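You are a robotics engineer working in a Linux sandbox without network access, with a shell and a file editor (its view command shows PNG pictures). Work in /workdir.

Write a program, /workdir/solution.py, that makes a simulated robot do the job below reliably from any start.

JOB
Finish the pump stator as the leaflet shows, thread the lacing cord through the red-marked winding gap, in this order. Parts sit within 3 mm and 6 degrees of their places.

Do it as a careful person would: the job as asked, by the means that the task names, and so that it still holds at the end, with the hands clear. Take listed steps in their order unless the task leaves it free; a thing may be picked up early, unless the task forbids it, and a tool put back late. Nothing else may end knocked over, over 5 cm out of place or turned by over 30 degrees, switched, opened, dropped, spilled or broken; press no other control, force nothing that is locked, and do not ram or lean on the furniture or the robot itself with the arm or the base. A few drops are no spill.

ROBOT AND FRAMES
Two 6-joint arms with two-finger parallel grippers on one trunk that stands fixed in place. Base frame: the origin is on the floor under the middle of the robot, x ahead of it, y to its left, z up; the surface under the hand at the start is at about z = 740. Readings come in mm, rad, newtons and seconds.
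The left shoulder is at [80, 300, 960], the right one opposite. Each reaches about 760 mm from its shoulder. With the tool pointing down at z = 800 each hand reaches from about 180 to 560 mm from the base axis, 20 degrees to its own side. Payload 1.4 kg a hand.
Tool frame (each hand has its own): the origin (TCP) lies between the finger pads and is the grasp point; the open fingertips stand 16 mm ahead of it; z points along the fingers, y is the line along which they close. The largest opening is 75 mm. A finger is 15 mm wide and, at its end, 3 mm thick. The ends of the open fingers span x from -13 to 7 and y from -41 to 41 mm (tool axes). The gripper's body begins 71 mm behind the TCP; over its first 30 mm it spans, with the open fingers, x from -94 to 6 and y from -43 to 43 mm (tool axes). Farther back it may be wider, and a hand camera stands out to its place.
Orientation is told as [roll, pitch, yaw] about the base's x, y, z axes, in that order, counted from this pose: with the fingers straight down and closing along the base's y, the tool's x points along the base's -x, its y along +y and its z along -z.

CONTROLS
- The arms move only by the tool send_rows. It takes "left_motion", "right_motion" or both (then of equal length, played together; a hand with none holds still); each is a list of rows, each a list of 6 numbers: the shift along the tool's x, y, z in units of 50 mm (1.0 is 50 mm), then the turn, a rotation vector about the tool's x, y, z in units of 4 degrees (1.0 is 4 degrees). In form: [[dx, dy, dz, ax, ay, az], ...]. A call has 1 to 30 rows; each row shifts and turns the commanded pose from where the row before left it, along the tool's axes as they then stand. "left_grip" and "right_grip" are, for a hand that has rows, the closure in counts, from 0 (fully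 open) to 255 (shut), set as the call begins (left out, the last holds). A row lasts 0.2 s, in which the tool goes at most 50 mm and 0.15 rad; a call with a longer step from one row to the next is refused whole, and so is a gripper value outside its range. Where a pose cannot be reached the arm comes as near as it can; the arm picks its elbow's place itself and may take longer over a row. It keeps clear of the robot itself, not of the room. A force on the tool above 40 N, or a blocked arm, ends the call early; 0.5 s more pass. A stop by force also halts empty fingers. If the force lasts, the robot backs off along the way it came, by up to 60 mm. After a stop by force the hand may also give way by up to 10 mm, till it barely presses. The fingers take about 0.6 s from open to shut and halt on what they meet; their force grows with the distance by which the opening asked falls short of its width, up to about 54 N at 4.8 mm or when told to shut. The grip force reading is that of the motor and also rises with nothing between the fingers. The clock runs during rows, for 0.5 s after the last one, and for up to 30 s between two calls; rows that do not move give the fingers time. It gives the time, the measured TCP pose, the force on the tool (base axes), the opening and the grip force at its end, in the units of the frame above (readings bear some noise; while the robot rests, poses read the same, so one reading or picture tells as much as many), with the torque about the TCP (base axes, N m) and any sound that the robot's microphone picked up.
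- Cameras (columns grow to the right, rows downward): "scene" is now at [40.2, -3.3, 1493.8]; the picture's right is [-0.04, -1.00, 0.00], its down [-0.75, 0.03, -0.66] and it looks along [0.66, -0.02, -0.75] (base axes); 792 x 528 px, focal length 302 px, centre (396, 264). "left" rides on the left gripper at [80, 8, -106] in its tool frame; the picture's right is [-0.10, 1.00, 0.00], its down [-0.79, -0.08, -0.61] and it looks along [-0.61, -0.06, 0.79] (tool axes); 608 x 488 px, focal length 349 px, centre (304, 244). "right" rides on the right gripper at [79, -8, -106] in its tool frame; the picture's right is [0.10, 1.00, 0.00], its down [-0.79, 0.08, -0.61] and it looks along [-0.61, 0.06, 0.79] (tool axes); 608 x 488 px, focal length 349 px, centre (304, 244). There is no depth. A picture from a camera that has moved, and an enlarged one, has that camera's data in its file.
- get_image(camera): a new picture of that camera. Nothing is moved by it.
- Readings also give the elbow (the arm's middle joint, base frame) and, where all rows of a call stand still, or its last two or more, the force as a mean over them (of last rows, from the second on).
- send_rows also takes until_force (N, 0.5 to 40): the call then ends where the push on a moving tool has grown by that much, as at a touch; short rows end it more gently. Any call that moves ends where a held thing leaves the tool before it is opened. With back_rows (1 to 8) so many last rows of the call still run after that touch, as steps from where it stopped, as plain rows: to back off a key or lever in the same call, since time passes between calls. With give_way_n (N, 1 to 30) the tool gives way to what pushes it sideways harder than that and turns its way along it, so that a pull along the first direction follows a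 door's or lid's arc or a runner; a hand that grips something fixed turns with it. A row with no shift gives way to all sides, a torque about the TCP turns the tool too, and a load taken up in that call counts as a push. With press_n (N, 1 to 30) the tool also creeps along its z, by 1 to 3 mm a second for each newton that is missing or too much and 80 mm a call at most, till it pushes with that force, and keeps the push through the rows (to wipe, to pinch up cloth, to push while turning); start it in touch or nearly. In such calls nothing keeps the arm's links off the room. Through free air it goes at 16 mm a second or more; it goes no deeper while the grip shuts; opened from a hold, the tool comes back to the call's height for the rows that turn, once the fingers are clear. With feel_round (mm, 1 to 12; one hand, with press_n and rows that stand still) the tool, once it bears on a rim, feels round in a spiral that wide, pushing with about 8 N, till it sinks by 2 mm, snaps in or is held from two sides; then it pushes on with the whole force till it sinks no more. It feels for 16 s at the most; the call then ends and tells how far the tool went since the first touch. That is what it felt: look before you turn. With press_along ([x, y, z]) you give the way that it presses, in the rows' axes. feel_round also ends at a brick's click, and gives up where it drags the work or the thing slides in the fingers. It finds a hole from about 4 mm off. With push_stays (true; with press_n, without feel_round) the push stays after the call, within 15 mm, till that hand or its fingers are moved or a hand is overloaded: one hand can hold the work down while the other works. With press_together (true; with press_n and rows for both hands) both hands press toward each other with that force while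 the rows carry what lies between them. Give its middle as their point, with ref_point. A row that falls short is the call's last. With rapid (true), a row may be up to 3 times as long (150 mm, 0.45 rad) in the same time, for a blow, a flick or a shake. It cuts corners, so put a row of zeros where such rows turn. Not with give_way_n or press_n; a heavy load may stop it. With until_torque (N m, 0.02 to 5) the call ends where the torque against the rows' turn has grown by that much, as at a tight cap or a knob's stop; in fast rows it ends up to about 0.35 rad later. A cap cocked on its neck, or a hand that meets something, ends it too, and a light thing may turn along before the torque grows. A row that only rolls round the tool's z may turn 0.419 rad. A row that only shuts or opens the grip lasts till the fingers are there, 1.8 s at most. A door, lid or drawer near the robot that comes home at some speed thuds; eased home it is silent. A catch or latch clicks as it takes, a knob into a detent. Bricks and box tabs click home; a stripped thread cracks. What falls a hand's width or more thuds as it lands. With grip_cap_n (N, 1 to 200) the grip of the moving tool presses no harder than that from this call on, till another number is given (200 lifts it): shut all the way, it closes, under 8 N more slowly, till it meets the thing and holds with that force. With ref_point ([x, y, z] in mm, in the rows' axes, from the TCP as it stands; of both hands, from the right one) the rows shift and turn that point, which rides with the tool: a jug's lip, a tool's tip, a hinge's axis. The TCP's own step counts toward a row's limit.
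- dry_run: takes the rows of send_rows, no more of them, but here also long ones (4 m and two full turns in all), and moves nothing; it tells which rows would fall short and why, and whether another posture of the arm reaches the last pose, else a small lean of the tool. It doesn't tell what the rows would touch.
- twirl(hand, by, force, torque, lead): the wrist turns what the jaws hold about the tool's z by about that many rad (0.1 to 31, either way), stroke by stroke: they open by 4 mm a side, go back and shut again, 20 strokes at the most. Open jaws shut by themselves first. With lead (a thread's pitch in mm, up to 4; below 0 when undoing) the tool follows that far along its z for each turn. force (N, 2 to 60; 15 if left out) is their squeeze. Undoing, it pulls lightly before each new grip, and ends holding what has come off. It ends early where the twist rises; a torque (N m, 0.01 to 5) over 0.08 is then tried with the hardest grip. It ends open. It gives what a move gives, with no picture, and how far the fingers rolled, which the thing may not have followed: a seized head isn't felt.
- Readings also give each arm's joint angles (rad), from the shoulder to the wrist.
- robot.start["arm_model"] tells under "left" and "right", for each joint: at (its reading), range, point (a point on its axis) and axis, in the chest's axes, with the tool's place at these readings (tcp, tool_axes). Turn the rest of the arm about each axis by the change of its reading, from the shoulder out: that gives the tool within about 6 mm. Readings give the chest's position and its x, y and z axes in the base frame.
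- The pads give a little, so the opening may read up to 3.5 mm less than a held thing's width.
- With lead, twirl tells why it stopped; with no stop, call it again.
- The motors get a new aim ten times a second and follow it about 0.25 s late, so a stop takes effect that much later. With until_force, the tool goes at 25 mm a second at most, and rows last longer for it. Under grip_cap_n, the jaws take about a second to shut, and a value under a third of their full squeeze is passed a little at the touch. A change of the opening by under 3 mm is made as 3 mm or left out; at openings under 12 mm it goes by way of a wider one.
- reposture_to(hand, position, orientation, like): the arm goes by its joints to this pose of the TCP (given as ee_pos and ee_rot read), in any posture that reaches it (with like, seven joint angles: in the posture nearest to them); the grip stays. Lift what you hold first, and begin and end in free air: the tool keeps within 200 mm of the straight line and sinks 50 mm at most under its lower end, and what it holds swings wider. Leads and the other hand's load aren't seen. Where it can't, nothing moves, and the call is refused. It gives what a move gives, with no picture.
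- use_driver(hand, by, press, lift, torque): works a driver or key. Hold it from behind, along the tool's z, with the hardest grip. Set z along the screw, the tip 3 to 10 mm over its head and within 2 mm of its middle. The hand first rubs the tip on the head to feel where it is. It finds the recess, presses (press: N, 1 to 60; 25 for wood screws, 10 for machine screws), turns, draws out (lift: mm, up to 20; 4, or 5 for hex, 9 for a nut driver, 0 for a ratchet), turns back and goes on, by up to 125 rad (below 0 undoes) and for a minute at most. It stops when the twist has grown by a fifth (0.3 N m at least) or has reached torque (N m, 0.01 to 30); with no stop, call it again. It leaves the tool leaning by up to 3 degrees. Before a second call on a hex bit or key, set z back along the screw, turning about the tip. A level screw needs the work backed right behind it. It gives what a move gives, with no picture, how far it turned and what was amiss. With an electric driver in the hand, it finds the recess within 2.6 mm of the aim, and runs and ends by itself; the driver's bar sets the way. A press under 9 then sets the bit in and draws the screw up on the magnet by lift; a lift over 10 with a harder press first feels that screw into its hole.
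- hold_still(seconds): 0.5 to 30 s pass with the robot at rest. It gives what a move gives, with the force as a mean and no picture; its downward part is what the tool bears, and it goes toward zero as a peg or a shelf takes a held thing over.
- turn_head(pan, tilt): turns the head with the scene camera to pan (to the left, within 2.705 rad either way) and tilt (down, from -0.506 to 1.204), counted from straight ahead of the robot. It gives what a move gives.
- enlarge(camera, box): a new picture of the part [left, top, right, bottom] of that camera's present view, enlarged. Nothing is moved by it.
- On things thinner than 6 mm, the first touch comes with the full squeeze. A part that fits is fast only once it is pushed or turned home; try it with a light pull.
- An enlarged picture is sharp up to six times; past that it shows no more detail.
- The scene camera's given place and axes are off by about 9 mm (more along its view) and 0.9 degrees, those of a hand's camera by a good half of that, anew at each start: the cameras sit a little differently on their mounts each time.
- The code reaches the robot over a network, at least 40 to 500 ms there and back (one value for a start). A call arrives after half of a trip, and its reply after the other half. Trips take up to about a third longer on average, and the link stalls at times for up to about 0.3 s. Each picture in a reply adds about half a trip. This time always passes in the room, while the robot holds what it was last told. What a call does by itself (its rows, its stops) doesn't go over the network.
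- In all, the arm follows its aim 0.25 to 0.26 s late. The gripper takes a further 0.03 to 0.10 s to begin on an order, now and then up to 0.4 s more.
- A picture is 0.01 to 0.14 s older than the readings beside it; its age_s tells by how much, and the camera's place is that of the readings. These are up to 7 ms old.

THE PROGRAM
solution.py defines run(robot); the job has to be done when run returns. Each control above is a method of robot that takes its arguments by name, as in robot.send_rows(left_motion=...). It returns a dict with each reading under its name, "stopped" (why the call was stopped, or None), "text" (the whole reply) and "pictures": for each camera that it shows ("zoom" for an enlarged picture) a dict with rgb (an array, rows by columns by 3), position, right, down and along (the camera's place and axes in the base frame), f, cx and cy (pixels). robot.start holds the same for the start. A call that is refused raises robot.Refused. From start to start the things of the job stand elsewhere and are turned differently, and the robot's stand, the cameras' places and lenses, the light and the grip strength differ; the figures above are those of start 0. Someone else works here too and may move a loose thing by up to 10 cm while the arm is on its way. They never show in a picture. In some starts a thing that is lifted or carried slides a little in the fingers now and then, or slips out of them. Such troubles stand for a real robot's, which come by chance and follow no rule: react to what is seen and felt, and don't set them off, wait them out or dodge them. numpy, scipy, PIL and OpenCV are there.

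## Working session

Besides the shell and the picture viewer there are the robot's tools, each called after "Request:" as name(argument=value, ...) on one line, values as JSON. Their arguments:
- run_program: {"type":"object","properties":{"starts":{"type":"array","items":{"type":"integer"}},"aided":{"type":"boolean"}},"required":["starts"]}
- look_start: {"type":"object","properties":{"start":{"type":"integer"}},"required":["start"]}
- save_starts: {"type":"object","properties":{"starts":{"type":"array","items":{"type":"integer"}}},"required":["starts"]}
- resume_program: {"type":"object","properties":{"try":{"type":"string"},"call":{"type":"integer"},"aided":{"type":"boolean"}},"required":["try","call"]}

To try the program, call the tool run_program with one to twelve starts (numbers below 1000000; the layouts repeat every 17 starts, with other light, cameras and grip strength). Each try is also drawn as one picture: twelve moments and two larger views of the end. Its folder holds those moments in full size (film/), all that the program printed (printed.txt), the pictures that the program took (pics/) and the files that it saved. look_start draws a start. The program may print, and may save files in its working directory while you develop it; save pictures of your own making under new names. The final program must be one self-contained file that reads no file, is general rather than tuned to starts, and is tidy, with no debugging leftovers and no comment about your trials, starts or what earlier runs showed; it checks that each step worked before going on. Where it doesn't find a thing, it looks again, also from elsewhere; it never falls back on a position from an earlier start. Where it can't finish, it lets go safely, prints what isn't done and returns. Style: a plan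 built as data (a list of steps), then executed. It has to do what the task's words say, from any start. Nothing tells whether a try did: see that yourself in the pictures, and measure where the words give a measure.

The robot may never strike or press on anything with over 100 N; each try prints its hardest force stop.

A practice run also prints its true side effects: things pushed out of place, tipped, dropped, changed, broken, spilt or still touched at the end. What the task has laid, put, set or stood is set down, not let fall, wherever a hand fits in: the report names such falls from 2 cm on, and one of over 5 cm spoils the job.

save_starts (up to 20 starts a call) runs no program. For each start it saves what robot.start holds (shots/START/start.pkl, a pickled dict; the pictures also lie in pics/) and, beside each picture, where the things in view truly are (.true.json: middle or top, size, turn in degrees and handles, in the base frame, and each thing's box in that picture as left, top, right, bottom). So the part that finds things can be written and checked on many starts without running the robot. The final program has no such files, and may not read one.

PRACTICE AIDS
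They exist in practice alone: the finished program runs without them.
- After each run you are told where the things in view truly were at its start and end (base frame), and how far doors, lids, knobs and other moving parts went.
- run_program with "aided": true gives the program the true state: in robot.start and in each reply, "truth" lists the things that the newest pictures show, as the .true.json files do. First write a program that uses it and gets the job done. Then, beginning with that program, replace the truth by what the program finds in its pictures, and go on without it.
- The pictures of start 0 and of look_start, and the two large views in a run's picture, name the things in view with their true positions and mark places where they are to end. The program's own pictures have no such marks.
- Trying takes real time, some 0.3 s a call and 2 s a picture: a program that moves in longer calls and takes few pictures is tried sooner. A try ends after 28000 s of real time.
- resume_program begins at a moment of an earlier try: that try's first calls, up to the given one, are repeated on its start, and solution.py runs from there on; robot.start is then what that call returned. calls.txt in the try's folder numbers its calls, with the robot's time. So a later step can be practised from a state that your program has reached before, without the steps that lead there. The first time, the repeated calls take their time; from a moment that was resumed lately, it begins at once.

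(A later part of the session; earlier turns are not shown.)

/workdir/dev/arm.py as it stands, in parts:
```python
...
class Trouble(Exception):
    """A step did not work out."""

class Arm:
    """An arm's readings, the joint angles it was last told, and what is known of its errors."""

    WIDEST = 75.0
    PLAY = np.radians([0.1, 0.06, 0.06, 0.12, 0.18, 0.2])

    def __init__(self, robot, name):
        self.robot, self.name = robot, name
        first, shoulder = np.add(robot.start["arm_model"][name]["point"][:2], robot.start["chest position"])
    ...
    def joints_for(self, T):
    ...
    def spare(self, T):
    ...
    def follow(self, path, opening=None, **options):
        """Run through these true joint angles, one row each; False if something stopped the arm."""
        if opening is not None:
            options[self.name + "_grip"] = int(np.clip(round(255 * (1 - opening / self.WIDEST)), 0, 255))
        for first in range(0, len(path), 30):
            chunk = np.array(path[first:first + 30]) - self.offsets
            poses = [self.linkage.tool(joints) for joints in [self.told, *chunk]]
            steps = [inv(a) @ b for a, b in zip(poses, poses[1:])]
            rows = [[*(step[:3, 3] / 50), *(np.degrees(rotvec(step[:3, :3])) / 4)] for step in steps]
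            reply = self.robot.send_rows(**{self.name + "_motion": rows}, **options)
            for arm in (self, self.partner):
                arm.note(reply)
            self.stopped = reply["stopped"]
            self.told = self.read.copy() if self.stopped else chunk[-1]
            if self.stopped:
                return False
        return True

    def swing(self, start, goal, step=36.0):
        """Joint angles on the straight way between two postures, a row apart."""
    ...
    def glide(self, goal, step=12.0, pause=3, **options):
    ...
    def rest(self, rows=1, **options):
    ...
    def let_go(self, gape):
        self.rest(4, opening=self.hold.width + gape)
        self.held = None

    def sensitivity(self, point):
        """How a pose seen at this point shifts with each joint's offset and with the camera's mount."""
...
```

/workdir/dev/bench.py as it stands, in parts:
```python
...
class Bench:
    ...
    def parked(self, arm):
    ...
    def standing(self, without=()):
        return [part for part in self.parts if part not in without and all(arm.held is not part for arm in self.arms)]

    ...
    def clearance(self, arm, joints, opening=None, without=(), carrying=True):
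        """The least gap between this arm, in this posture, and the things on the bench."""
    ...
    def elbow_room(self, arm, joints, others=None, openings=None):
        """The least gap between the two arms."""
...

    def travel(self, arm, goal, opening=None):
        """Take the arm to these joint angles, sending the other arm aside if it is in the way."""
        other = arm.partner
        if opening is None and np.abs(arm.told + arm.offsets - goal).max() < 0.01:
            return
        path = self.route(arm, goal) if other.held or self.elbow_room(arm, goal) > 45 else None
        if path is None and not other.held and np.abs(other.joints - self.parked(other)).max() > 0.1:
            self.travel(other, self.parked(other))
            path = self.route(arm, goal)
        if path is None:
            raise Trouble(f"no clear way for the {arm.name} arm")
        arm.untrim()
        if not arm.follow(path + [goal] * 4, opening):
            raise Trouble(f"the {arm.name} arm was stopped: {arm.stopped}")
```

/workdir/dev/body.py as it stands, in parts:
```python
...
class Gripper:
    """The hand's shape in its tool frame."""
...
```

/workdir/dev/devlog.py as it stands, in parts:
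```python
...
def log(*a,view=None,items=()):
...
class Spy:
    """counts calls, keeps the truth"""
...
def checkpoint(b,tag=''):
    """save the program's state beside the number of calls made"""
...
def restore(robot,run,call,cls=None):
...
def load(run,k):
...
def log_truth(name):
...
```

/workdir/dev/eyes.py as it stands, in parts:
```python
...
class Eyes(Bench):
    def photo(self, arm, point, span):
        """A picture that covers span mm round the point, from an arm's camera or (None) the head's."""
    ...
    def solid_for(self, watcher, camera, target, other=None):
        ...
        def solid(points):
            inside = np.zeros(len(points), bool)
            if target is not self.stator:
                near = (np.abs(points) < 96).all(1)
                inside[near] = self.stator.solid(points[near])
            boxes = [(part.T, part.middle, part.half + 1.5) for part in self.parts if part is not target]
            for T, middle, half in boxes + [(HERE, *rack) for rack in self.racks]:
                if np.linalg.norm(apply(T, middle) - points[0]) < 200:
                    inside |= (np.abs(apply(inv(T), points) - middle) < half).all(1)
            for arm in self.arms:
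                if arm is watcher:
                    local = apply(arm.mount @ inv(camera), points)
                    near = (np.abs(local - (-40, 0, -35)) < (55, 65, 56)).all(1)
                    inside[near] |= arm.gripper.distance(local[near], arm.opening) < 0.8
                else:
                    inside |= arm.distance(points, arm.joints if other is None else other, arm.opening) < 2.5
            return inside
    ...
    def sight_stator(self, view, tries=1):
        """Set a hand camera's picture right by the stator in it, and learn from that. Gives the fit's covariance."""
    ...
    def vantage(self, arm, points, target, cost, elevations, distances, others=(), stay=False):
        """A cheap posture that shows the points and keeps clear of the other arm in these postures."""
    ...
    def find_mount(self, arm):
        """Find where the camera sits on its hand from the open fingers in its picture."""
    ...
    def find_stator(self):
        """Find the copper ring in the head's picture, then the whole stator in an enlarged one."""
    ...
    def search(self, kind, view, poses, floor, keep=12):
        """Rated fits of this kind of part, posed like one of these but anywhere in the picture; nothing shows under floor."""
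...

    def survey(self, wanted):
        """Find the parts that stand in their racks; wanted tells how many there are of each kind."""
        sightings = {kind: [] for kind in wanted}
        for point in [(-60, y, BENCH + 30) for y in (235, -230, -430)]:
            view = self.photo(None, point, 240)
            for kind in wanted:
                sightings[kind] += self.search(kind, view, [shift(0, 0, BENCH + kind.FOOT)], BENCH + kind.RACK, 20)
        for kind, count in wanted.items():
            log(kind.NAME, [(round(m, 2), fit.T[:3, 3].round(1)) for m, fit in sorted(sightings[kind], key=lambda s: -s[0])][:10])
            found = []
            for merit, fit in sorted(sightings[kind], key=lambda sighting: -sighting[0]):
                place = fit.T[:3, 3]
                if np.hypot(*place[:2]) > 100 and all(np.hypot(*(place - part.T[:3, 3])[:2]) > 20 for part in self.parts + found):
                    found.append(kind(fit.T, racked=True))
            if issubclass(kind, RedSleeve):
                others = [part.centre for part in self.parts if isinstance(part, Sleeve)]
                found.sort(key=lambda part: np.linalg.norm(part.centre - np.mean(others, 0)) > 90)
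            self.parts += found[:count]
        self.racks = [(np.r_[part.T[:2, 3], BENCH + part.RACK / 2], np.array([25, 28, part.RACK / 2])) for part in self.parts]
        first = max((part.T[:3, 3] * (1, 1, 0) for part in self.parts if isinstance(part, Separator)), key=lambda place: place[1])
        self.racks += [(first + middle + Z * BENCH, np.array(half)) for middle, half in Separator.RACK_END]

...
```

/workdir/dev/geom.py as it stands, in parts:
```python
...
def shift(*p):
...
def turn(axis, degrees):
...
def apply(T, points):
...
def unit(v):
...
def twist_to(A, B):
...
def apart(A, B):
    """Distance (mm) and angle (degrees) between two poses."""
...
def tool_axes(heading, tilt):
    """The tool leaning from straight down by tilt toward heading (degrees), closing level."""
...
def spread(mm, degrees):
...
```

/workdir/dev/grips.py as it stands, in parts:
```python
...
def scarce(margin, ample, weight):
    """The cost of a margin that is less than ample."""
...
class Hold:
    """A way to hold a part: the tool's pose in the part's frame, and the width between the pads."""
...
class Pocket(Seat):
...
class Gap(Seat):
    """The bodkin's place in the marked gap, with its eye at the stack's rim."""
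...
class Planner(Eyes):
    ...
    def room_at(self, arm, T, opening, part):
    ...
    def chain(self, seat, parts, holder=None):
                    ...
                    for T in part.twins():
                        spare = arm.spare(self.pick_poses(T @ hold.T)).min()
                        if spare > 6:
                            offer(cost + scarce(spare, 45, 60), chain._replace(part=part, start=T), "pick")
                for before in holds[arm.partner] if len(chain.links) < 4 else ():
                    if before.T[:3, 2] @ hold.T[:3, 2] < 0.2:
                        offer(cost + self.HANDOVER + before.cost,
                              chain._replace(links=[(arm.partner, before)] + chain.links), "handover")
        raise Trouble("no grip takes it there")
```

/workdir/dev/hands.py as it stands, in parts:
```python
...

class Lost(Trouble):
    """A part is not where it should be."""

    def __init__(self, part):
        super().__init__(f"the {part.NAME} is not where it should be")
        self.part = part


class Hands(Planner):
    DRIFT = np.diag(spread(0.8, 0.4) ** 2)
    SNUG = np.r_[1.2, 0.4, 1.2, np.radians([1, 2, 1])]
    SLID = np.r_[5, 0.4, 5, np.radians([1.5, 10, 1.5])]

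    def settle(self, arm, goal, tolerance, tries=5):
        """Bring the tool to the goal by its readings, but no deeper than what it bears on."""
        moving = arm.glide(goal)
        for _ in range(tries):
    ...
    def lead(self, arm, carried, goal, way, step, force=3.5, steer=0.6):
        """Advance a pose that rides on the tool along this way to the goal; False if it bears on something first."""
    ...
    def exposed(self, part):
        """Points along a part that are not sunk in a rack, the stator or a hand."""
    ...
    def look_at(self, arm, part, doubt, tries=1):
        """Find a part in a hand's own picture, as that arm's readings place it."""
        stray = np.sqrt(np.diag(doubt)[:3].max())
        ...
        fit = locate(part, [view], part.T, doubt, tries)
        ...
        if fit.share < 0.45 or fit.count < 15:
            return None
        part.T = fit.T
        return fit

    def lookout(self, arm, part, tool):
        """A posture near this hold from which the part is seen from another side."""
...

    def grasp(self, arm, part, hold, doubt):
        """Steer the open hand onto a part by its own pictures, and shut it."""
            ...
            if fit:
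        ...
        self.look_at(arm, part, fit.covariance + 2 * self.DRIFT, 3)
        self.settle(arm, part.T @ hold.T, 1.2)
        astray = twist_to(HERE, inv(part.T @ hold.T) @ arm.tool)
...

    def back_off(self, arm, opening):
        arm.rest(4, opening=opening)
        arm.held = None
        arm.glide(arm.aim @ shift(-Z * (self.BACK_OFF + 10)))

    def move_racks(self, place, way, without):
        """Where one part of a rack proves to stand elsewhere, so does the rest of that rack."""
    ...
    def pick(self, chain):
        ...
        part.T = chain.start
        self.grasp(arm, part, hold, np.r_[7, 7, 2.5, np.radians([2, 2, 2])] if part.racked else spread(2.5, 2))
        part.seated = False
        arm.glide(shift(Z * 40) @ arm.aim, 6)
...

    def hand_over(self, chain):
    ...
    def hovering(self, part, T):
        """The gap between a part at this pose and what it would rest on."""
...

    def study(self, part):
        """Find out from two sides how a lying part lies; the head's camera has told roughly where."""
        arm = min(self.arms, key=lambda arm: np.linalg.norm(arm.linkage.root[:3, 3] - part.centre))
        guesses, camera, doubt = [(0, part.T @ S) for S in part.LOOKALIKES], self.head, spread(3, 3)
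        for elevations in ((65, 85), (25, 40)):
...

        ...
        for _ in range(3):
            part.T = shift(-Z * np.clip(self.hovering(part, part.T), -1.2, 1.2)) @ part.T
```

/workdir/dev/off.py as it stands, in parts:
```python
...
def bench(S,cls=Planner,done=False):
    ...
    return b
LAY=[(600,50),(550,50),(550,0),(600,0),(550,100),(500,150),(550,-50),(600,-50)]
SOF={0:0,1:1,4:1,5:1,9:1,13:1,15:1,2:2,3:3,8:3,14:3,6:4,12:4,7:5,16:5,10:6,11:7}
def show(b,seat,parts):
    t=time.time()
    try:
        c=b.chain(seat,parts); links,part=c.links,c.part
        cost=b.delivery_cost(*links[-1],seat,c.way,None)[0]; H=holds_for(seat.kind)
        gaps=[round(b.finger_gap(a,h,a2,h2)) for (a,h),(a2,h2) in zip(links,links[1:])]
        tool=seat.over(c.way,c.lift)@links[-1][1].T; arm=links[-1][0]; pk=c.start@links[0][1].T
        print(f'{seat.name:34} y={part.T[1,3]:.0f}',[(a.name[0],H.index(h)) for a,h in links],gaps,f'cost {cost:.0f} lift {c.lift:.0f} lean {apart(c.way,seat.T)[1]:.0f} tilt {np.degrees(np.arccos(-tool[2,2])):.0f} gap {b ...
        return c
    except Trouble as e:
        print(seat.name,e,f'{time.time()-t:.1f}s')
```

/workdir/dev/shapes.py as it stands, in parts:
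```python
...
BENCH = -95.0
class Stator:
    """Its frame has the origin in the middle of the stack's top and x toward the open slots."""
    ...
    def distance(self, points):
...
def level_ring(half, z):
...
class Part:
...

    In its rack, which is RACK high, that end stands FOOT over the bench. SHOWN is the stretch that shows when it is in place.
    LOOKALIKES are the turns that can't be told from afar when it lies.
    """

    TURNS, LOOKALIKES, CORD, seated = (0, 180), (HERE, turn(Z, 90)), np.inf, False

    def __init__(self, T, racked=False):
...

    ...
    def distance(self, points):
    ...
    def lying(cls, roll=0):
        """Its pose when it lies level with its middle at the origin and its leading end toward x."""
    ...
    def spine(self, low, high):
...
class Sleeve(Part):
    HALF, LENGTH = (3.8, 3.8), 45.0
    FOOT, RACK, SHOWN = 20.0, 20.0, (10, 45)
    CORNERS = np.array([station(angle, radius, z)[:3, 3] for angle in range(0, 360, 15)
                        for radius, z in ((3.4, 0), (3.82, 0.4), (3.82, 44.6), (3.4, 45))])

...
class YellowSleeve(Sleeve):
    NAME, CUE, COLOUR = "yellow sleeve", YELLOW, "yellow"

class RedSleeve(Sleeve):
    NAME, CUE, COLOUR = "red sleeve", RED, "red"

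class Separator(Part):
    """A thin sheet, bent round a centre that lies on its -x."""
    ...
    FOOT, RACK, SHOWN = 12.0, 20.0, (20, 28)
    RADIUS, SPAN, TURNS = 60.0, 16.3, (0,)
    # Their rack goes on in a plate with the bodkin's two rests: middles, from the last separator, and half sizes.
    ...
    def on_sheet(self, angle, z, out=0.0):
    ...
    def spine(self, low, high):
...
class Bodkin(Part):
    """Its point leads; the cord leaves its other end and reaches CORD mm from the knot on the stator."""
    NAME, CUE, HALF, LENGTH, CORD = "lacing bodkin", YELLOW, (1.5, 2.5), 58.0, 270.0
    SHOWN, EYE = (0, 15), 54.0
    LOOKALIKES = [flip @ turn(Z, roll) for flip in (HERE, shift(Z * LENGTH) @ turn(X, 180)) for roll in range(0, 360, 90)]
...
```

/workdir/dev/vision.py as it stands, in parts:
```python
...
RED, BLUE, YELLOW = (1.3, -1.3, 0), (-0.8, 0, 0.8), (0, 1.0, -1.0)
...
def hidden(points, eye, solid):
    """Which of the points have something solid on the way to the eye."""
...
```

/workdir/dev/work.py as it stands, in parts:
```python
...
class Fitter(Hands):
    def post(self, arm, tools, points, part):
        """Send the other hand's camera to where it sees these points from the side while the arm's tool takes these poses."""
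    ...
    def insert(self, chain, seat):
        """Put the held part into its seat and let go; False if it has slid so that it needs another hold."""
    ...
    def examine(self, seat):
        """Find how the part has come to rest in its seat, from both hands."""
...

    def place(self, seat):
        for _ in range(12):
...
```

```bash
cd /workdir/dev; python3 - <<'E'
def sub(f,old,new,n=1):
    s=open(f).read(); assert s.count(old)>=1,(f,old); open(f,'w').write(s.replace(old,new,n))
def cut(f,a,b,new):
    s=open(f).read(); i=s.index(a); j=s.index(b,i) if b else len(s); open(f,'w').write(s[:i]+new+s[j:])

# Lost moves to arm.py, and a move notices an empty hand
cut('hands.py','class Lost(','class Hands(','')
sub('arm.py','''class Arm:''','''class Lost(Trouble):
    """A part is not where it should be."""

    def __init__(self, part):
        super().__init__(f"the {part.NAME} is not where it should be")
        self.part = part


class Arm:''')
sub('arm.py','''            if self.stopped:
                return False
        return True
''','''            for arm in (self, self.partner):
                if arm.held and arm.opening < arm.hold.width / 3 - 0.4:
                    raise Lost(arm.held)
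            if self.stopped:
                return False
        return True
''')

# how sure a sighting has to be
sub('shapes.py','''    LOOKALIKES are the turns that can't be told from afar when it lies.
''','''    LOOKALIKES are the turns that can't be told from afar when it lies. A search has found it at a rating of SURE.
''')
sub('shapes.py','''    TURNS, LOOKALIKES, CORD, seated = (0, 180), (HERE, turn(Z, 90)), np.inf, False
''','''    TURNS, LOOKALIKES, CORD, SURE = (0, 180), (HERE, turn(Z, 90)), np.inf, 0.45
    seated = lost = False
''')
sub('shapes.py','''    NAME, CUE, COLOUR = "yellow sleeve", YELLOW, "yellow"''','''    NAME, CUE, COLOUR, SURE = "yellow sleeve", YELLOW, "yellow", 0.36''')
sub('shapes.py','''    NAME, CUE, COLOUR = "red sleeve", RED, "red"''','''    NAME, CUE, COLOUR, SURE = "red sleeve", RED, "red", 0.55''')
sub('shapes.py','''    RADIUS, SPAN, TURNS = 60.0, 16.3, (0,)''','''    RADIUS, SPAN, TURNS, SURE = 60.0, 16.3, (0,), 0.3''')
sub('shapes.py','''    SHOWN, EYE = (0, 15), 54.0''','''    SHOWN, EYE, SURE = (0, 15), 54.0, 0.22''')
sub('shapes.py','''    FOOT, RACK, SHOWN = 20.0, 20.0, (10, 45)
''','''    FOOT, RACK, SHOWN, LOOKALIKES = 20.0, 20.0, (10, 45), (HERE,)
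''')
sub('shapes.py','''    MOTOR = ''','''    MOTOR = ''',0) if False else None
sub('body.py','''    MOTOR = ''','''    SHUT_TIP = level_ring((5.6, 3.3), 16) + X * 1.4
    MOTOR = ''')

sub('bench.py','''        return [part for part in self.parts if part not in without and all(arm.held is not part for arm in self.arms)]''',
'''        away = [*without, *(arm.held for arm in self.arms)]
        return [part for part in self.parts if part not in away and not part.lost]''')
sub('bench.py','''    def travel(self''','''    def park(self, arm):
        self.travel(arm, self.parked(arm))

    def withdraw(self, arm):
        """Take a hand away from whatever it is near, by the roomiest straight way."""
        if self.clearance(arm, arm.joints) > 15 and self.elbow_room(arm, arm.joints) > 25:
            return
        back, outward = -arm.tool[:3, 2], unit(arm.tool[:3, 3] * (1, 1, 0))

        def room(way):
            tools = np.array([shift(way * distance) @ arm.tool for distance in range(5, 56, 10)])
            gaps = [min(self.clearance(arm, joints), self.elbow_room(arm, joints), 8) for joints in arm.joints_for(tools)]
            return sum(gaps) + min(arm.spare(tools).min(), 0)

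        way = max((Z, back, unit(Z + back), outward, unit(Z - outward)), key=room)
        arm.glide(shift(way * 55) @ arm.tool, 6)

    def travel(self''')
sub('bench.py','''            self.travel(other, self.parked(other))''','''            self.park(other)''')

sub('eyes.py','''            boxes = [(part.T, part.middle, part.half + 1.5) for part in self.parts if part is not target]''',
'''            boxes = [(part.T, part.middle, part.half + 1.5) for part in self.parts if part is not target and not part.lost]''')
cut('eyes.py','    def survey(',None,'''    def overviews(self, places):
        """Pictures of these places on the bench by the head's camera and then, as long as more are asked for, by the hands'."""
        points = [np.r_[place, BENCH + 15] for place in places]
        for arm in self.arms:
            if not arm.held:
                self.park(arm)
        yield from (self.photo(None, point, 240) for point in points)
        for point in points:
            arm = min(self.arms, key=lambda arm: np.linalg.norm(arm.linkage.root[:3, 3] - point))
            try:
                self.travel(arm, self.vantage(arm, point[None], None, lambda _, postures: np.abs(postures - arm.joints).max(1), (50, 75), (300, 380)))
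            except Trouble:
                continue
            yield self.photo(arm, point, 240)

    def survey(self, wanted):
        """Find the parts that stand in their racks; wanted tells how many there are of each kind."""
        sightings, self.parts = {kind: [] for kind in wanted}, []
        places = [(x, y) for x in (-60, -230, 60) for y in (235, -230, -430, 430, 0)]
        for view in self.overviews(places):
            found = []
            for kind, count in wanted.items():
                sightings[kind] += self.search(kind, view, [shift(0, 0, BENCH + kind.FOOT)], BENCH + kind.RACK, 20)
                log(kind.NAME, [(round(m, 2), fit.T[:3, 3].round()) for m, fit in sorted(sightings[kind], key=lambda s: -s[0])][:8])
                count += len(found)
                for merit, fit in sorted(sightings[kind], key=lambda sighting: -sighting[0]):
                    place = fit.T[:2, 3]
                    if (len(found) < count and merit > kind.SURE and np.hypot(*place) > 100
                            and all(np.hypot(*(place - part.T[:2, 3])) > 20 for part in found)):
                        found.append(kind(fit.T, racked=True))
            if len(found) == sum(wanted.values()):
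                break
        else:
            raise Trouble("not all parts are to be seen")
        self.parts = found
        self.racks = [(np.r_[part.T[:2, 3], BENCH + part.RACK / 2], np.array([25, 28, part.RACK / 2])) for part in found]
        first = max((part.T[:3, 3] * (1, 1, 0) for part in found if isinstance(part, Separator)), key=lambda place: place[1])
        self.racks += [(first + middle + Z * BENCH, np.array(half)) for middle, half in Separator.RACK_END]

    def sightings(self, part, place):
        """Poses in which a part may be lying, each with the camera that saw it, searching from this place outward."""
        offsets = sorted(itertools.product(range(-2, 3), repeat=2), key=np.linalg.norm)
        places = [each for each in place + np.multiply(offsets, (150, 200)) if -330 < each[0] < self.WALL][:9]
        poses = [shift(Z * (BENCH + 8)) @ turn(Z, yaw) @ part.lying() for yaw in range(0, 360, 6)]
        tried = [other.centre for other in self.standing([part])]
        for view in self.overviews(places):
            fits = sorted(self.search(type(part), view, poses, BENCH), key=lambda rated: -rated[0] * rated[1].merit)
            log("lying", part.NAME, [(round(m, 2), round(f.merit, 2), apply(f.T, part.middle).round(), f.T[:3, 2].round(2)) for m, f in fits[:4]],
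                view=view, items=[(part, fit.T) for _, fit in fits[:1]])
            for merit, fit in fits:
                centre = apply(fit.T, part.middle)
                if (merit > 0.6 * part.SURE and all(np.linalg.norm(centre - other) > 12 for other in tried)
                        and not hidden(centre[None], view.T[:3, 3], lambda points: self.stator.distance(points) < 3)[0]):
                    tried.append(centre)
                    yield fit.T, view.T
''')

# study takes the camera that gave the pose
sub('hands.py','''    def study(self, part):
        """Find out from two sides how a lying part lies; the head's camera has told roughly where."""''','''    def study(self, part, camera):
        """Find out from two sides how a lying part lies; that camera has told roughly where."""''')
sub('hands.py','''        guesses, camera, doubt = [(0, part.T @ S) for S in part.LOOKALIKES], self.head, spread(3, 3)''','''        guesses, doubt = [(0, part.T @ S) for S in part.LOOKALIKES], spread(3, 3)''')
sub('hands.py','''            part.T = shift(-Z * np.clip(self.hovering(part, part.T), -1.2, 1.2)) @ part.T
''','''            part.T = shift(-Z * np.clip(self.hovering(part, part.T), -1.2, 1.2)) @ part.T

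    def find(self, part):
        """Search the bench for a lying part, from where it was last seen."""
        for part.T, camera in itertools.islice(self.sightings(part, part.centre[:2]), 8):
            try:
                self.study(part, camera)
            except Lost:
                continue
            part.lost = part.racked = part.seated = False
            log_truth(part.NAME)
            return
        raise Lost(part)

    def touching(self, arm, tool, way, part, T):
        """Where the shut fingers, coming along this way toward a tool pose, first touch a part that stands at T."""
        balls, tool = arm.gripper.balls(0), shift(-way * 20) @ tool
        for _ in range(12):
            gap = min((part.distance(apply(inv(T) @ tool, balls[:, :3])) - balls[:, 3]).min(),
                      arm.gripper.distance(apply(inv(tool) @ T, part.spots), 0).min())
            if gap < 0.2:
                break
            tool = shift(way * gap) @ tool
        return tool

    def fingering(self, part, points, way, goal, tilts, onward=(0, 0, 0)):
        """An arm and two poses of its shut fingers: where they touch a part near one of the points, and have pushed it to the goal."""
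        tools = []
        for heading, tilt, roll in itertools.product(range(0, 360, 15), tilts, range(-90, 91, 30)):
            axes = tool_axes(heading, tilt) @ turn(Z, roll)
            corners = apply(axes, Gripper.SHUT_TIP)
            leading = corners @ (way - Z / 2)
            tools += [shift(point - corners[leading > leading.max() - 2].mean(0)) @ axes for point in points]
        tools, options = np.array(tools), []
        for arm in self.arms:
            spares = np.min([arm.spare(shift(by) @ tools) for by in (Z * 35 - way * 5, way * 5, onward)], 0)
            for k in self.chance.permutation(np.flatnonzero(spares > 6))[:150]:
                if self.room_at(arm, tools[k], 0, part) > 0.5:
                    first, last = (self.touching(arm, tools[k], way, part, T) for T in (part.T, goal))
                    poses = shift(Z * 35 - way * 5) @ first, shift(-way * 5) @ first, last, shift(onward) @ last
                    gap = min(self.room_at(arm, T, 0, part) for T in poses)
                    if gap > 0.5:
                        cost = scarce(gap, 5, 16) + scarce(spares[k], 45, 60) + apart(first, tools[k])[0] / 2 + 3 * first[2, 2]
                        options.append((cost, len(options), arm, first, last))
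        if not options:
            raise Trouble(f"no finger reaches the {part.NAME}")
        log("fingering", len(options), min(options)[0], min(options)[2].name, min(options)[3][:3, 2], twist_to(*min(options)[3:]))
        return min(options)[2:]

    def drag_out(self, part):
        """Press on a lying part that is hemmed in, and draw it sideways into the open."""
        level = unit(np.cross(Z, part.T[:3, 2]))
        way = 28 * max((level, -level), key=lambda way: sum(
            self.hovering(part, shift(way * distance + Z * (2 + distance / 4)) @ part.T) for distance in range(2, 29, 2)))
        points = apply(part.T, part.spine(part.LENGTH * 0.3, part.LENGTH * 0.7)[::3]) + Z * 2
        arm, tool, _ = self.fingering(part, points, -Z, part.T, (0, 8, 16), way)
        hold = inv(part.T) @ tool
        self.close_in(arm, part, Hold(hold, 0), spread(3.5, 2), 0)
        self.settle(arm, shift(Z * 5) @ part.T @ hold, 1.2)
        self.lead(arm, HERE, shift(-Z * 7) @ part.T @ hold, -Z, 2.5)
        arm.glide(shift(way) @ arm.aim, 3)
        arm.glide(shift(Z * 45) @ arm.aim, 6)
        part.T = shift(way) @ part.T
''')
cut('hands.py','    def grasp(','        self.settle(arm, part.T @ hold.T, 1.2)','''    def close_in(self, arm, part, hold, doubt, opening):
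        """Steer a hand to just short of its hold on a part, by its own pictures."""
        before = part.centre
        for tries in (8, 24):
            self.travel(arm, self.lookout(arm, part, part.T @ hold.T), opening)
            fit = self.look_at(arm, part, np.diag(doubt ** 2), tries)
            if fit:
                break
        else:
            raise Lost(part)
        if part.racked and not arm.partner.held:
            self.move_racks(before, part.centre - before, part)
        self.travel(arm, arm.joints_for(part.T @ hold.T @ shift(-Z * self.BACK_OFF)))
        self.settle(arm, part.T @ hold.T @ shift(-Z * 14), 2.5)
        self.look_at(arm, part, fit.covariance + 2 * self.DRIFT, 3)

    def grasp(self, arm, part, hold, doubt):
        opening = hold.width + self.GAPE
        self.close_in(arm, part, hold, doubt, opening)
''')
sub('hands.py','''if part.racked else spread(2.5, 2))
        part.seated = False''','''if part.racked else spread(3.5, 2))
        part.seated = False''')
sub('hands.py','''        arm.rest(4, opening=opening)
        arm.held = None
''','''        arm.held = None
        arm.rest(4, opening=opening)
''')
sub('arm.py','''        self.rest(4, opening=self.hold.width + gape)
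        self.held = None
''','''        self.held = None
        self.rest(4, opening=self.hold.width + gape)
''')

cut('work.py','    def place(self',None,'''    def nudge(self, seat, more):
        """Push a leaning separator upright with the shut fingertips."""
        part = seat.part
        way = seat.T[:3, 0] * -np.sign(seat.T[:3, 0] @ part.T[:3, 2])
        points = apply(part.T, [part.on_sheet(angle, part.LENGTH - 6) for angle in (-6, 0, 6)])
        goal = shift(way * (Stator.GROOVE_PLAY + 1 + more)) @ seat.T
        arm, first, last = self.fingering(part, points, way, goal, range(0, 80, 8))
        start = shift(-way * 5) @ first
        self.travel(arm, arm.joints_for(shift(Z * 35) @ start), 0)
        self.post(arm, [start, last, shift(Z * 35) @ start], self.exposed(part), part)
        for height in (35, 12, 0):
            self.settle(arm, shift(Z * height) @ start, 2.5 if height else 1.5)
            self.sight_stator(self.photo(arm, part.centre, 160), 12)
        self.lead(arm, HERE, last, way, 3, 8)
        log("nudged", twist_to(last, arm.tool), view=self.photo(arm.partner, part.centre, 100))
        arm.glide(shift(-way * 6) @ arm.aim, 3)
        arm.glide(shift(Z * 40) @ arm.aim, 6)

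    def plan_for(self, seat):
        """The chain for the part in the hand, or for the handiest one; a hemmed-in part is first drawn into the open."""
        holder = next((arm for arm in self.arms if arm.held), None)
        parts = [part for part in self.parts if isinstance(part, seat.kind) and not part.seated]
        for drags in range(3):
            for part in parts:
                if part.lost and not holder and (len(parts) == 1 or all(part.lost for part in parts)):
                    self.find(part)
            chain = self.chain(seat, [part for part in parts if not part.lost], holder)
            if holder or parts[0].racked or drags == 2 or chain and len(chain.links) == 1:
                break
            self.drag_out(parts[0])
            parts[0].lost = True
        if not chain:
            raise Trouble("no grip takes it there")
        return chain

    def place(self, seat):
        for _ in range(12):
            chain = self.plan_for(seat)
            if not chain.links[0][0].held:
                self.pick(chain)
            elif len(chain.links) > 1:
                self.hand_over(chain)
            elif self.insert(chain, seat):
                return
        raise Trouble("it keeps sliding in the fingers")
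''')
sub('grips.py','''        raise Trouble("no grip takes it there")
''','''        return None
''')
E
cat > job.py <<'E'
from lace import *

# ---------------------------------------------------------------- the job


class Job(Lacer):
    KIT = {BlueSleeve: 1, YellowSleeve: 1, RedSleeve: 1, Separator: 3, Wedge: 6}
    TRIES = 6

    def find_cameras(self):
        """Raise the arms out of the head's view, and find each hand's camera on its mount."""
        for arm in self.arms:
            found = self.find_mount(arm)
            arm.follow(arm.swing(arm.told, self.parked(arm)))
            for roll in (0, 0.5, -0.5, 1, -1):
                if not found:
                    arm.follow(arm.swing(arm.told, self.parked(arm) + (0, 0, 0, 0, 0, roll)) + [self.parked(arm) + (0, 0, 0, 0, 0, roll)] * 2)
                    found = self.find_mount(arm)
            if not found:
                raise Trouble(f"the {arm.name} camera can't make out its fingers")

    def face_stator(self):
        if not self.find_stator():
            for pan, tilt in itertools.product((0, 0.35, -0.35), (0.85, 0.65)):
                self.robot.turn_head(pan=pan, tilt=tilt)
                if self.find_stator():
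                    return
            raise Trouble("the stator is not to be seen")

    def find_parts(self):
        self.survey(self.KIT)
        bodkin = Bodkin(shift(self.racks[-3][0]) @ Bodkin.lying())
        bodkin.T, _ = next(self.sightings(bodkin, bodkin.centre[:2]), (bodkin.T, None))
        self.parts.append(bodkin)

    def fit(self, seat):
        """Put a part into its seat and see that it sits right."""
        for nudges in range(5):
            if not seat.part:
                self.place(seat)
                checkpoint(self, "placed")
            fit = self.examine(seat)
            if not isinstance(seat, Pocket) or abs(seat.T[:3, 0] @ fit.T[:3, 2]) < 0.07:
                return
            self.nudge(seat, nudges)
        raise Trouble("it won't sit right")

    def find_bodkin(self):
        self.find(next(part for part in self.parts if isinstance(part, Bodkin)))

    def clear_hands(self):
        for arm in self.arms:
            self.park(arm)

    def recover(self, trouble):
        """Get the hands free after a step has gone wrong."""
        if isinstance(trouble, Lost):
            trouble.part.lost, trouble.part.seated = True, False
            for arm in self.arms:
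                if arm.held is trouble.part:
                    arm.held = None
        for arm in self.arms:
            self.withdraw(arm)

    def attempt(self, step):
        """Carry out a step, anew after each trouble; gives the last trouble if it could not be done."""
        trouble = None
        for _ in range(self.TRIES):
            try:
                if trouble:
                    self.recover(trouble)
                return step.action(self, *step.arguments)
            except Trouble as error:
                trouble = error
                log("TROUBLE", trouble, traceback.format_exc(), view=self.photo(None, np.array([-60, -60, -50.0]), 450) if hasattr(self, "head") else None)
                checkpoint(self, "trouble")
        return trouble


Step = collections.namedtuple("Step", "name action arguments", defaults=((),))


def plan(job):
    gap = Gap()
    seats = [*map(Slot, Stator.OPEN_SLOTS[::-1]), *map(Pocket, Stator.POCKETS), *map(Lead, (RedSleeve, YellowSleeve, BlueSleeve))]
    return [Step("finding the hands' cameras", Job.find_cameras),
            Step("finding the stator", Job.face_stator),
            *(Step(f"measuring the {arm.name} arm", Job.calibrate, (arm,)) for arm in job.arms),
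            Step("finding the parts", Job.find_parts),
            *(Step(seat.name, Job.fit, (seat,)) for seat in seats),
            Step("finding the bodkin", Job.find_bodkin),
            Step(gap.name, Job.fit, (gap,)),
            Step("taking the bodkin by its point", Job.change_ends, (gap,)),
            Step("drawing the cord through", Job.draw_through, (gap,)),
            Step("clearing the hands", Job.clear_hands)]


def run(robot):
    job = Job(robot)
    steps = plan(job)
    for index, step in enumerate(steps):
        trouble = job.attempt(step)
        if trouble:
            print(f"Stopped because {trouble}. Not done: {'; '.join(step.name for step in steps[index:])}.")
            return
    print("The stator is finished and the cord is threaded.")
E
cat > drive.py <<'E'
"""development driver: runs job.plan with logging, checkpoints, step choice and resuming (see drive.json)"""
import devlog,traceback,os,json,builtins,resource
builtins.traceback=traceback
from job import *
def run(robot):
    start=os.getcwd().split('start')[-1].split('_')[0]
    conf=json.load(open('/workdir/dev/drive.json')); conf={**conf.get('all',{}),**conf.get(start,{})}
    robot=devlog.Spy(robot)
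    try:
        if 'resume' in conf:
            job=devlog.restore(robot,*conf['resume'],Job)
        else:
            job=Job(robot); job.steps=plan(job); job.index=0
        if 'before' in conf: exec(conf['before'])
        while job.index<len(job.steps):
            step=job.steps[job.index]
            if job.index not in conf.get('skip',[]) and job.index<conf.get('stop',99):
                log('=====',job.index,step.name,'MB',resource.getrusage(resource.RUSAGE_SELF).ru_maxrss//1024)
                checkpoint(job,f'step {job.index}')
                trouble=job.attempt(step)
                if trouble:
                    log('GAVE UP',step.name,trouble); print('gave up',step.name,trouble)
                    if any(a.held for a in job.arms) or job.index<5: return
            job.index+=1
        log('end',view=job.photo(None,np.array([-40,0,-20.]),260)); log_truth('ALL')
    except Exception:
        log(traceback.format_exc()); print('exception')
E
grep -n "log_truth" -A6 devlog.py | tail -8
```

```text
71:def log_truth(name):
72-    for t in STATE.get('truth',[]) if isinstance(STATE.get('truth',[]),list) else STATE['truth']['things']:
73-        if name.split()[-1] in t['name'] and t.get('centre',[0,0,0])[2]>795 or 'bodkin' in name and 'bodkin' in t['name']:
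74-            log('TRUTH',t['name'],t.get('centre'),'yaw',t.get('yaw'),'tilt',t.get('tilt'),t.get('foot_top_z'))
75:builtins.log_truth=log_truth
```

```bash
cd /workdir/dev; cat > ed.py <<'E'
def sub(f,old,new,n=1):
    s=open(f).read(); assert s.count(old)>=1,(f,old); open(f,'w').write(s.replace(old,new,n))
def cut(f,a,b,new):
    s=open(f).read(); i=s.index(a); j=s.index(b,i) if b else len(s); open(f,'w').write(s[:i]+new+s[j:])
E
python3 - <<'E'
from ed import *
cut('work.py','    def plan_for(','    def place(','''    def plan_for(self, seat):
        """The chain for the part in the hand, or for the handiest one; a hemmed-in part is first drawn into the open."""
        holder = next((arm for arm in self.arms if arm.held), None)
        parts = [part for part in self.parts if isinstance(part, seat.kind) and not part.seated]
        for drags in range(3):
            if all(part.lost for part in parts):
                self.find(parts[0])
            chain = self.chain(seat, [part for part in parts if not part.lost], holder)
            if holder or parts[0].racked or drags == 2 or chain and len(chain.links) < 3:
                break
            self.drag_out(parts[0])
        if not chain:
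            raise Trouble("no grip takes it there")
        return chain

''')
sub('hands.py','''        part.T = shift(way) @ part.T
''','''        part.T, part.lost = shift(way) @ part.T, True
''') if False else None
s=open('hands.py').read(); i=s.rindex('        part.T = shift(way) @ part.T\n'); open('hands.py','w').write(s[:i]+'        part.T, part.lost = shift(way) @ part.T, True\n')
cut('eyes.py','            for merit, fit in fits:\n                centre',None,'''            fresh = len(tried) + 2
            for merit, fit in fits:
                centre = apply(fit.T, part.middle)
                if (merit > 0.2 and len(tried) < fresh and all(np.linalg.norm(centre - other) > 12 for other in tried)
                        and not hidden(centre[None], view.T[:3, 3], lambda points: self.stator.distance(points) < 3)[0]):
                    tried.append(centre)
                    yield fit.T, view.T
''')
sub('shapes.py','SHOWN, EYE, SURE = (0, 15), 54.0, 0.22','SHOWN, EYE = (0, 15), 54.0')
cut('devlog.py','def log_truth(',None,'''LAY=[(600,50),(550,50),(550,0),(600,0),(550,100),(500,150),(550,-50),(600,-50)]
SOF={0:0,1:1,4:1,5:1,9:1,13:1,15:1,2:2,3:3,8:3,14:3,6:4,12:4,7:5,16:5,10:6,11:7}
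def log_truth(name):
    if STATE.get('offline'): return
    S=np.r_[LAY[SOF[int(os.getcwd().split('start')[-1].split('_')[0])%17]],840]-5
    out=[]
    for t in STATE.get('truth',[]) if isinstance(STATE.get('truth',[]),list) else STATE['truth']['things']:
        kind=t['name'].split()[-1]
        if kind in('wedge','separator','sleeve','bodkin') and (name=='ALL' or kind==name.split()[-1]):
            c=np.array(t['centre'])-S; r=np.hypot(*c[:2])
            if r<100: out.append(f"{t['name'][:1]}{kind[:2]} a{np.degrees(np.arctan2(c[1],c[0])):.1f} r{r:.1f} z{c[2]:.0f} t{t['tilt']} y{t['yaw']:.0f}")
            elif kind=='bodkin' or t['tilt']>8: out.append(f"{t['name']} {c} t{t['tilt']} y{t['yaw']:.0f}")
    log('TRUTH',' | '.join(out))
builtins.log_truth=log_truth
''')
E
cat > drive.json <<'E'
{"33":{"skip":[5,6,7,8,9,10,11,12,13,14,15,16]},
 "20":{"skip":[5,6,7,8,9,10,11,12,13,14,15,16]},
 "27":{"skip":[5,6,7,8,9,10,17,18,19,20]},
 "23":{"stop":11}}
E
cat > ../solution.py <<'E'
import sys
sys.path.insert(0,'/workdir/dev')
from drive import run
E
cat > /tmp/t9.py <<'E'
import builtins,traceback; builtins.traceback=traceback
from off import *
from job import *
import time
for S in LAY:
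    b=bench(S,Job,True)
    for p in b.parts[9:]: p.lost=True
    row=[]
    for p,a in zip(b.parts[6:9],Stator.POCKETS):
        seat=Pocket(a); seat.part=p
        for lean in (10,-10):
            p.T=seat.T@shift(-X*1.25*np.sign(lean))@turn(Y,lean)
            way = seat.T[:3, 0] * -np.sign(seat.T[:3, 0] @ p.T[:3, 2])
            points = apply(p.T, [p.on_sheet(angle, p.LENGTH - 6) for angle in (-6, 0, 6)])
            t=time.time()
            try:
                arm,f,l=b.fingering(p,points,way,shift(way*2.25)@seat.T,range(0,80,8))
                print('   ',S,a,lean,'gap',round(b.room_at(arm,l,0,p),1),'spare',round(arm.spare(l)),'tipz',apply(f,Gripper.SHUT_TIP)[:,2].min().round(1),round(time.time()-t,1))
            except Trouble as e: print('   ',S,a,lean,e)
        p.T=seat.T
    if S==LAY[1]: break
E
./py /tmp/t9.py 2>&1 | cut -c1-200
```

```text
    4 c0 t0 fingering 78 0.81 left [ 0.45 -0.78 -0.44] [-5.33 -2.21  0.    0.    0.    0.  ] 
    (600, 50) 22.5 10 gap 4.4 spare 39 tipz 40.2 4.1
    8 c0 t0 fingering 121 -1.30 left [ 0.56 -0.32 -0.77] [4.48 1.85 0.   0.   0.   0.  ] 
    (600, 50) 22.5 -10 gap 4.4 spare 41 tipz 36.4 4.1
   14 c0 t0 fingering 134 2.09 right [ 0.64  0.37 -0.67] [-4.54  1.88  0.    0.    0.    0.  ] 
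    (600, 50) -22.5 10 gap 8.2 spare 37 tipz 40.2 5.3
   19 c0 t0 fingering 153 -1.12 right [ 0.59  0.59 -0.56] [ 4.46 -1.85  0.    0.    0.    0.  ] 
    (600, 50) -22.5 -10 gap 5.4 spare 39 tipz 37.4 5.1
   25 c0 t0 fingering 231 -1.42 right [ 0.59  0.59 -0.56] [-1.85  4.47  0.    0.    0.    0.  ] 
    (600, 50) -67.5 10 gap 5.4 spare 66 tipz 37.4 6.6
   32 c0 t0 fingering 245 -1.62 left [ 0.72 -0.19 -0.67] [ 1.94 -4.69  0.    0.    0.    0.  ] 
    (600, 50) -67.5 -10 gap 5.7 spare 50 tipz 37.7 6.8
   36 c0 t0 fingering 90 0.67 left [ 0.48 -0.82 -0.31] [-5.53 -2.29  0.    0.    0.    0.  ] 
    (550, 50) 22.5 10 gap 4.4 spare 76 tipz 40.2 4.3
   41 c0 t0 fingering 118 -2.05 left [ 0.46 -0.26 -0.85] [4.48 1.85 0.   0.   0.   0.  ] 
    (550, 50) 22.5 -10 gap 5.1 spare 45 tipz 37.1 4.3
   46 c0 t0 fingering 148 0.27 right [ 0.23  0.87 -0.44] [-5.33  2.21  0.    0.    0.    0.  ] 
    (550, 50) -22.5 10 gap 5.0 spare 46 tipz 40.2 5.5
   51 c0 t0 fingering 168 -1.75 right [ 0.53  0.53 -0.67] [ 4.46 -1.85  0.    0.    0.    0.  ] 
    (550, 50) -22.5 -10 gap 5.7 spare 51 tipz 37.7 5.2
   58 c0 t0 fingering 255 -1.90 right [ 0.45  0.45 -0.77] [-1.88  4.55  0.    0.    0.    0.  ] 
    (550, 50) -67.5 10 gap 6.1 spare 54 tipz 38.1 7.1
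   65 c0 t0 fingering 251 -1.76 left [ 0.62 -0.17 -0.77] [ 2.05 -4.95  0.    0.    0.    0.  ] 
    (550, 50) -67.5 -10 gap 6.0 spare 58 tipz 38.0 7.0
```

Request:
run_program(starts=[33,20,27,23], aided=true)

```text
start 33: the program ran to its end; ended at 0 s after 0 calls; force stops 0; side effects: none; picture: runs/022_start33/film.png
truly, at the start (base frame, mm): slot wedge middle [446.0, 465.0, 779.0], turned -90.0 degrees; slot wedge middle [446.0, 429.0, 779.0], turned -90.0 degrees; slot wedge middle [446.0, 393.0, 779.0], turned -90.0 degrees; slot wedge middle [446.0, 357.0, 779.0], turned -90.0 degrees; slot wedge middle [446.0, 321.0, 779.0], turned -90.0 degrees; slot wedge middle [446.0, 285.0, 779.0], turned -90.0 degrees; phase separator middle [425.0, -100.0, 766.0], turned -90.0 degrees; phase separator middle [425.0, -148.0, 766.0], turned -90.0 degrees; phase separator middle [425.0, -196.0, 766.0], turned -90.0 degrees; red lead sleeve middle [425.0, -282.0, 782.0], turned -90.0 degrees; yellow lead sleeve middle [425.0, -319.0, 782.0], turned -90.0 degrees; blue lead sleeve middle [425.0, -245.0, 782.0], turned -90.0 degrees; lacing cord middle [406.0, 47.0, 772.0]; red-marked winding gap top [454.0, 104.0, 843.0], turned -45.0 degrees; lacing bodkin middle [443.0, -6.0, 742.0], turned -90.0 degrees; blue patch lead middle [500.0, 649.0, 743.0]
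truly, at the end (base frame, mm): slot wedge middle [446.0, 465.0, 779.0], turned -90.0 degrees; slot wedge middle [446.0, 429.0, 779.0], turned -90.0 degrees; slot wedge middle [446.0, 393.0, 779.0], turned -90.0 degrees; slot wedge middle [446.0, 357.0, 779.0], turned -90.0 degrees; slot wedge middle [446.0, 321.0, 779.0], turned -90.0 degrees; slot wedge middle [446.0, 285.0, 779.0], turned -90.0 degrees; phase separator middle [425.0, -100.0, 766.0], turned -90.0 degrees; phase separator middle [425.0, -148.0, 766.0], turned -90.0 degrees; phase separator middle [425.0, -196.0, 766.0], turned -90.0 degrees; red lead sleeve middle [425.0, -282.0, 782.0], turned -90.0 degrees; yellow lead sleeve middle [425.0, -319.0, 782.0], turned -90.0 degrees; blue lead sleeve middle [425.0, -245.0, 782.0], turned -90.0 degrees; lacing cord middle [406.0, 47.0, 772.0]; red-marked winding gap top [454.0, 104.0, 843.0], turned -45.0 degrees; lacing bodkin middle [443.0, -6.0, 742.0], turned -90.0 degrees; blue patch lead middle [500.0, 649.0, 743.0]
exception

start 20: the program ran to its end; ended at 0 s after 0 calls; force stops 0; side effects: none; picture: runs/022_start20/film.png
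truly, at the start (base frame, mm): slot wedge middle [546.0, 315.0, 779.0], turned -90.0 degrees; slot wedge middle [546.0, 279.0, 779.0], turned -90.0 degrees; slot wedge middle [546.0, 243.0, 779.0], turned -90.0 degrees; slot wedge middle [546.0, 207.0, 779.0], turned -90.0 degrees; slot wedge middle [546.0, 171.0, 779.0], turned -90.0 degrees; slot wedge middle [546.0, 135.0, 779.0], turned -90.0 degrees; phase separator middle [525.0, -250.0, 766.0], turned -90.0 degrees; phase separator middle [525.0, -298.0, 766.0], turned -90.0 degrees; phase separator middle [525.0, -346.0, 766.0], turned -90.0 degrees; red lead sleeve middle [525.0, -432.0, 782.0], turned -90.0 degrees; yellow lead sleeve middle [525.0, -469.0, 782.0], turned -90.0 degrees; blue lead sleeve middle [525.0, -395.0, 782.0], turned -90.0 degrees; lacing cord middle [503.0, -104.0, 772.0]; red-marked winding gap top [554.0, -46.0, 843.0], turned -45.0 degrees; yellow patch lead middle [500.0, 499.0, 743.0]; blue patch lead middle [600.0, 499.0, 743.0]
truly, at the end (base frame, mm): slot wedge middle [546.0, 315.0, 779.0], turned -90.0 degrees; slot wedge middle [546.0, 279.0, 779.0], turned -90.0 degrees; slot wedge middle [546.0, 243.0, 779.0], turned -90.0 degrees; slot wedge middle [546.0, 207.0, 779.0], turned -90.0 degrees; slot wedge middle [546.0, 171.0, 779.0], turned -90.0 degrees; slot wedge middle [546.0, 135.0, 779.0], turned -90.0 degrees; phase separator middle [525.0, -250.0, 766.0], turned -90.0 degrees; phase separator middle [525.0, -298.0, 766.0], turned -90.0 degrees; phase separator middle [525.0, -346.0, 766.0], turned -90.0 degrees; red lead sleeve middle [525.0, -432.0, 782.0], turned -90.0 degrees; yellow lead sleeve middle [525.0, -469.0, 782.0], turned -90.0 degrees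; blue lead sleeve middle [525.0, -395.0, 782.0], turned -90.0 degrees; lacing cord middle [503.0, -104.0, 772.0]; red-marked winding gap top [554.0, -46.0, 843.0], turned -45.0 degrees; yellow patch lead middle [500.0, 499.0, 743.0]; blue patch lead middle [600.0, 499.0, 743.0]
exception

start 27: the program ran to its end; ended at 0 s after 0 calls; force stops 0; side effects: none; picture: runs/022_start27/film.png
truly, at the start (base frame, mm): slot wedge middle [496.0, 265.0, 779.0], turned -90.0 degrees; slot wedge middle [496.0, 229.0, 779.0], turned -90.0 degrees; slot wedge middle [496.0, 193.0, 779.0], turned -90.0 degrees; slot wedge middle [496.0, 157.0, 779.0], turned -90.0 degrees; slot wedge middle [496.0, 121.0, 779.0], turned -90.0 degrees; slot wedge middle [496.0, 85.0, 779.0], turned -90.0 degrees; phase separator middle [475.0, -300.0, 766.0], turned -90.0 degrees; phase separator middle [475.0, -348.0, 766.0], turned -90.0 degrees; phase separator middle [475.0, -396.0, 766.0], turned -90.0 degrees; red lead sleeve middle [475.0, -482.0, 782.0], turned -90.0 degrees; yellow lead sleeve middle [475.0, -519.0, 782.0], turned -90.0 degrees; blue lead sleeve middle [475.0, -445.0, 782.0], turned -90.0 degrees; lacing cord middle [451.0, -154.0, 772.0]; red-marked winding gap top [504.0, -96.0, 843.0], turned -45.0 degrees; yellow patch lead middle [450.0, 449.0, 743.0]; blue patch lead middle [550.0, 449.0, 743.0]
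truly, at the end (base frame, mm): slot wedge middle [496.0, 265.0, 779.0], turned -90.0 degrees; slot wedge middle [496.0, 229.0, 779.0], turned -90.0 degrees; slot wedge middle [496.0, 193.0, 779.0], turned -90.0 degrees; slot wedge middle [496.0, 157.0, 779.0], turned -90.0 degrees; slot wedge middle [496.0, 121.0, 779.0], turned -90.0 degrees; slot wedge middle [496.0, 85.0, 779.0], turned -90.0 degrees; phase separator middle [475.0, -300.0, 766.0], turned -90.0 degrees; phase separator middle [475.0, -348.0, 766.0], turned -90.0 degrees; phase separator middle [475.0, -396.0, 766.0], turned -90.0 degrees; red lead sleeve middle [475.0, -482.0, 782.0], turned -90.0 degrees; yellow lead sleeve middle [475.0, -519.0, 782.0], turned -90.0 degrees; blue lead sleeve middle [475.0, -445.0, 782.0], turned -90.0 degrees; lacing cord middle [451.0, -154.0, 772.0]; red-marked winding gap top [504.0, -96.0, 843.0], turned -45.0 degrees; yellow patch lead middle [450.0, 449.0, 743.0]; blue patch lead middle [550.0, 449.0, 743.0]
exception

start 23: the program ran to its end; ended at 0 s after 0 calls; force stops 0; side effects: none; picture: runs/022_start23/film.png
truly, at the start (base frame, mm): slot wedge middle [496.0, 415.0, 779.0], turned -90.0 degrees; slot wedge middle [496.0, 379.0, 779.0], turned -90.0 degrees; slot wedge middle [496.0, 343.0, 779.0], turned -90.0 degrees; slot wedge middle [496.0, 307.0, 779.0], turned -90.0 degrees; slot wedge middle [496.0, 271.0, 779.0], turned -90.0 degrees; slot wedge middle [496.0, 235.0, 779.0], turned -90.0 degrees; phase separator middle [475.0, -150.0, 766.0], turned -90.0 degrees; phase separator middle [475.0, -198.0, 766.0], turned -90.0 degrees; phase separator middle [475.0, -246.0, 766.0], turned -90.0 degrees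; red lead sleeve middle [475.0, -332.0, 782.0], turned -90.0 degrees; yellow lead sleeve middle [475.0, -369.0, 782.0], turned -90.0 degrees; blue lead sleeve middle [475.0, -295.0, 782.0], turned -90.0 degrees; lacing cord middle [451.0, -5.0, 772.0]; red-marked winding gap top [504.0, 54.0, 843.0], turned -45.0 degrees; yellow patch lead middle [450.0, 599.0, 743.0]; yellow plug middle [424.0, 710.0, 746.0], turned 0.0 degrees
truly, at the end (base frame, mm): slot wedge middle [496.0, 415.0, 779.0], turned -90.0 degrees; slot wedge middle [496.0, 379.0, 779.0], turned -90.0 degrees; slot wedge middle [496.0, 343.0, 779.0], turned -90.0 degrees; slot wedge middle [496.0, 307.0, 779.0], turned -90.0 degrees; slot wedge middle [496.0, 271.0, 779.0], turned -90.0 degrees; slot wedge middle [496.0, 235.0, 779.0], turned -90.0 degrees; phase separator middle [475.0, -150.0, 766.0], turned -90.0 degrees; phase separator middle [475.0, -198.0, 766.0], turned -90.0 degrees; phase separator middle [475.0, -246.0, 766.0], turned -90.0 degrees; red lead sleeve middle [475.0, -332.0, 782.0], turned -90.0 degrees; yellow lead sleeve middle [475.0, -369.0, 782.0], turned -90.0 degrees; blue lead sleeve middle [475.0, -295.0, 782.0], turned -90.0 degrees; lacing cord middle [451.0, -5.0, 772.0]; red-marked winding gap top [504.0, 54.0, 843.0], turned -45.0 degrees; yellow patch lead middle [450.0, 599.0, 743.0]; yellow plug middle [424.0, 710.0, 746.0], turned 0.0 degrees
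exception
```

```bash
cd /workdir; cat runs/022_start33/log.txt | tail -12
```

```text
    0 c0 t0 wall clock 1798963482.20 
    0 c0 t0 ===== 0 finding the hands' cameras MB 97 
    0 c0 t0 Traceback (most recent call last):
  File "/workdir/dev/drive.py", line 19, in run
    checkpoint(job,f'step {job.index}')
    ~~~~~~~~~~^^^^^^^^^^^^^^^^^^^^^^^^^
  File "/workdir/dev/devlog.py", line 52, in checkpoint
    os.makedirs('cp',exist_ok=True); pickle.dump(b,open(f"cp/{STATE['calls']}.pkl",'wb'))
                                                              ~~~~~^^^^^^^^^
KeyError: 'calls'
 
```

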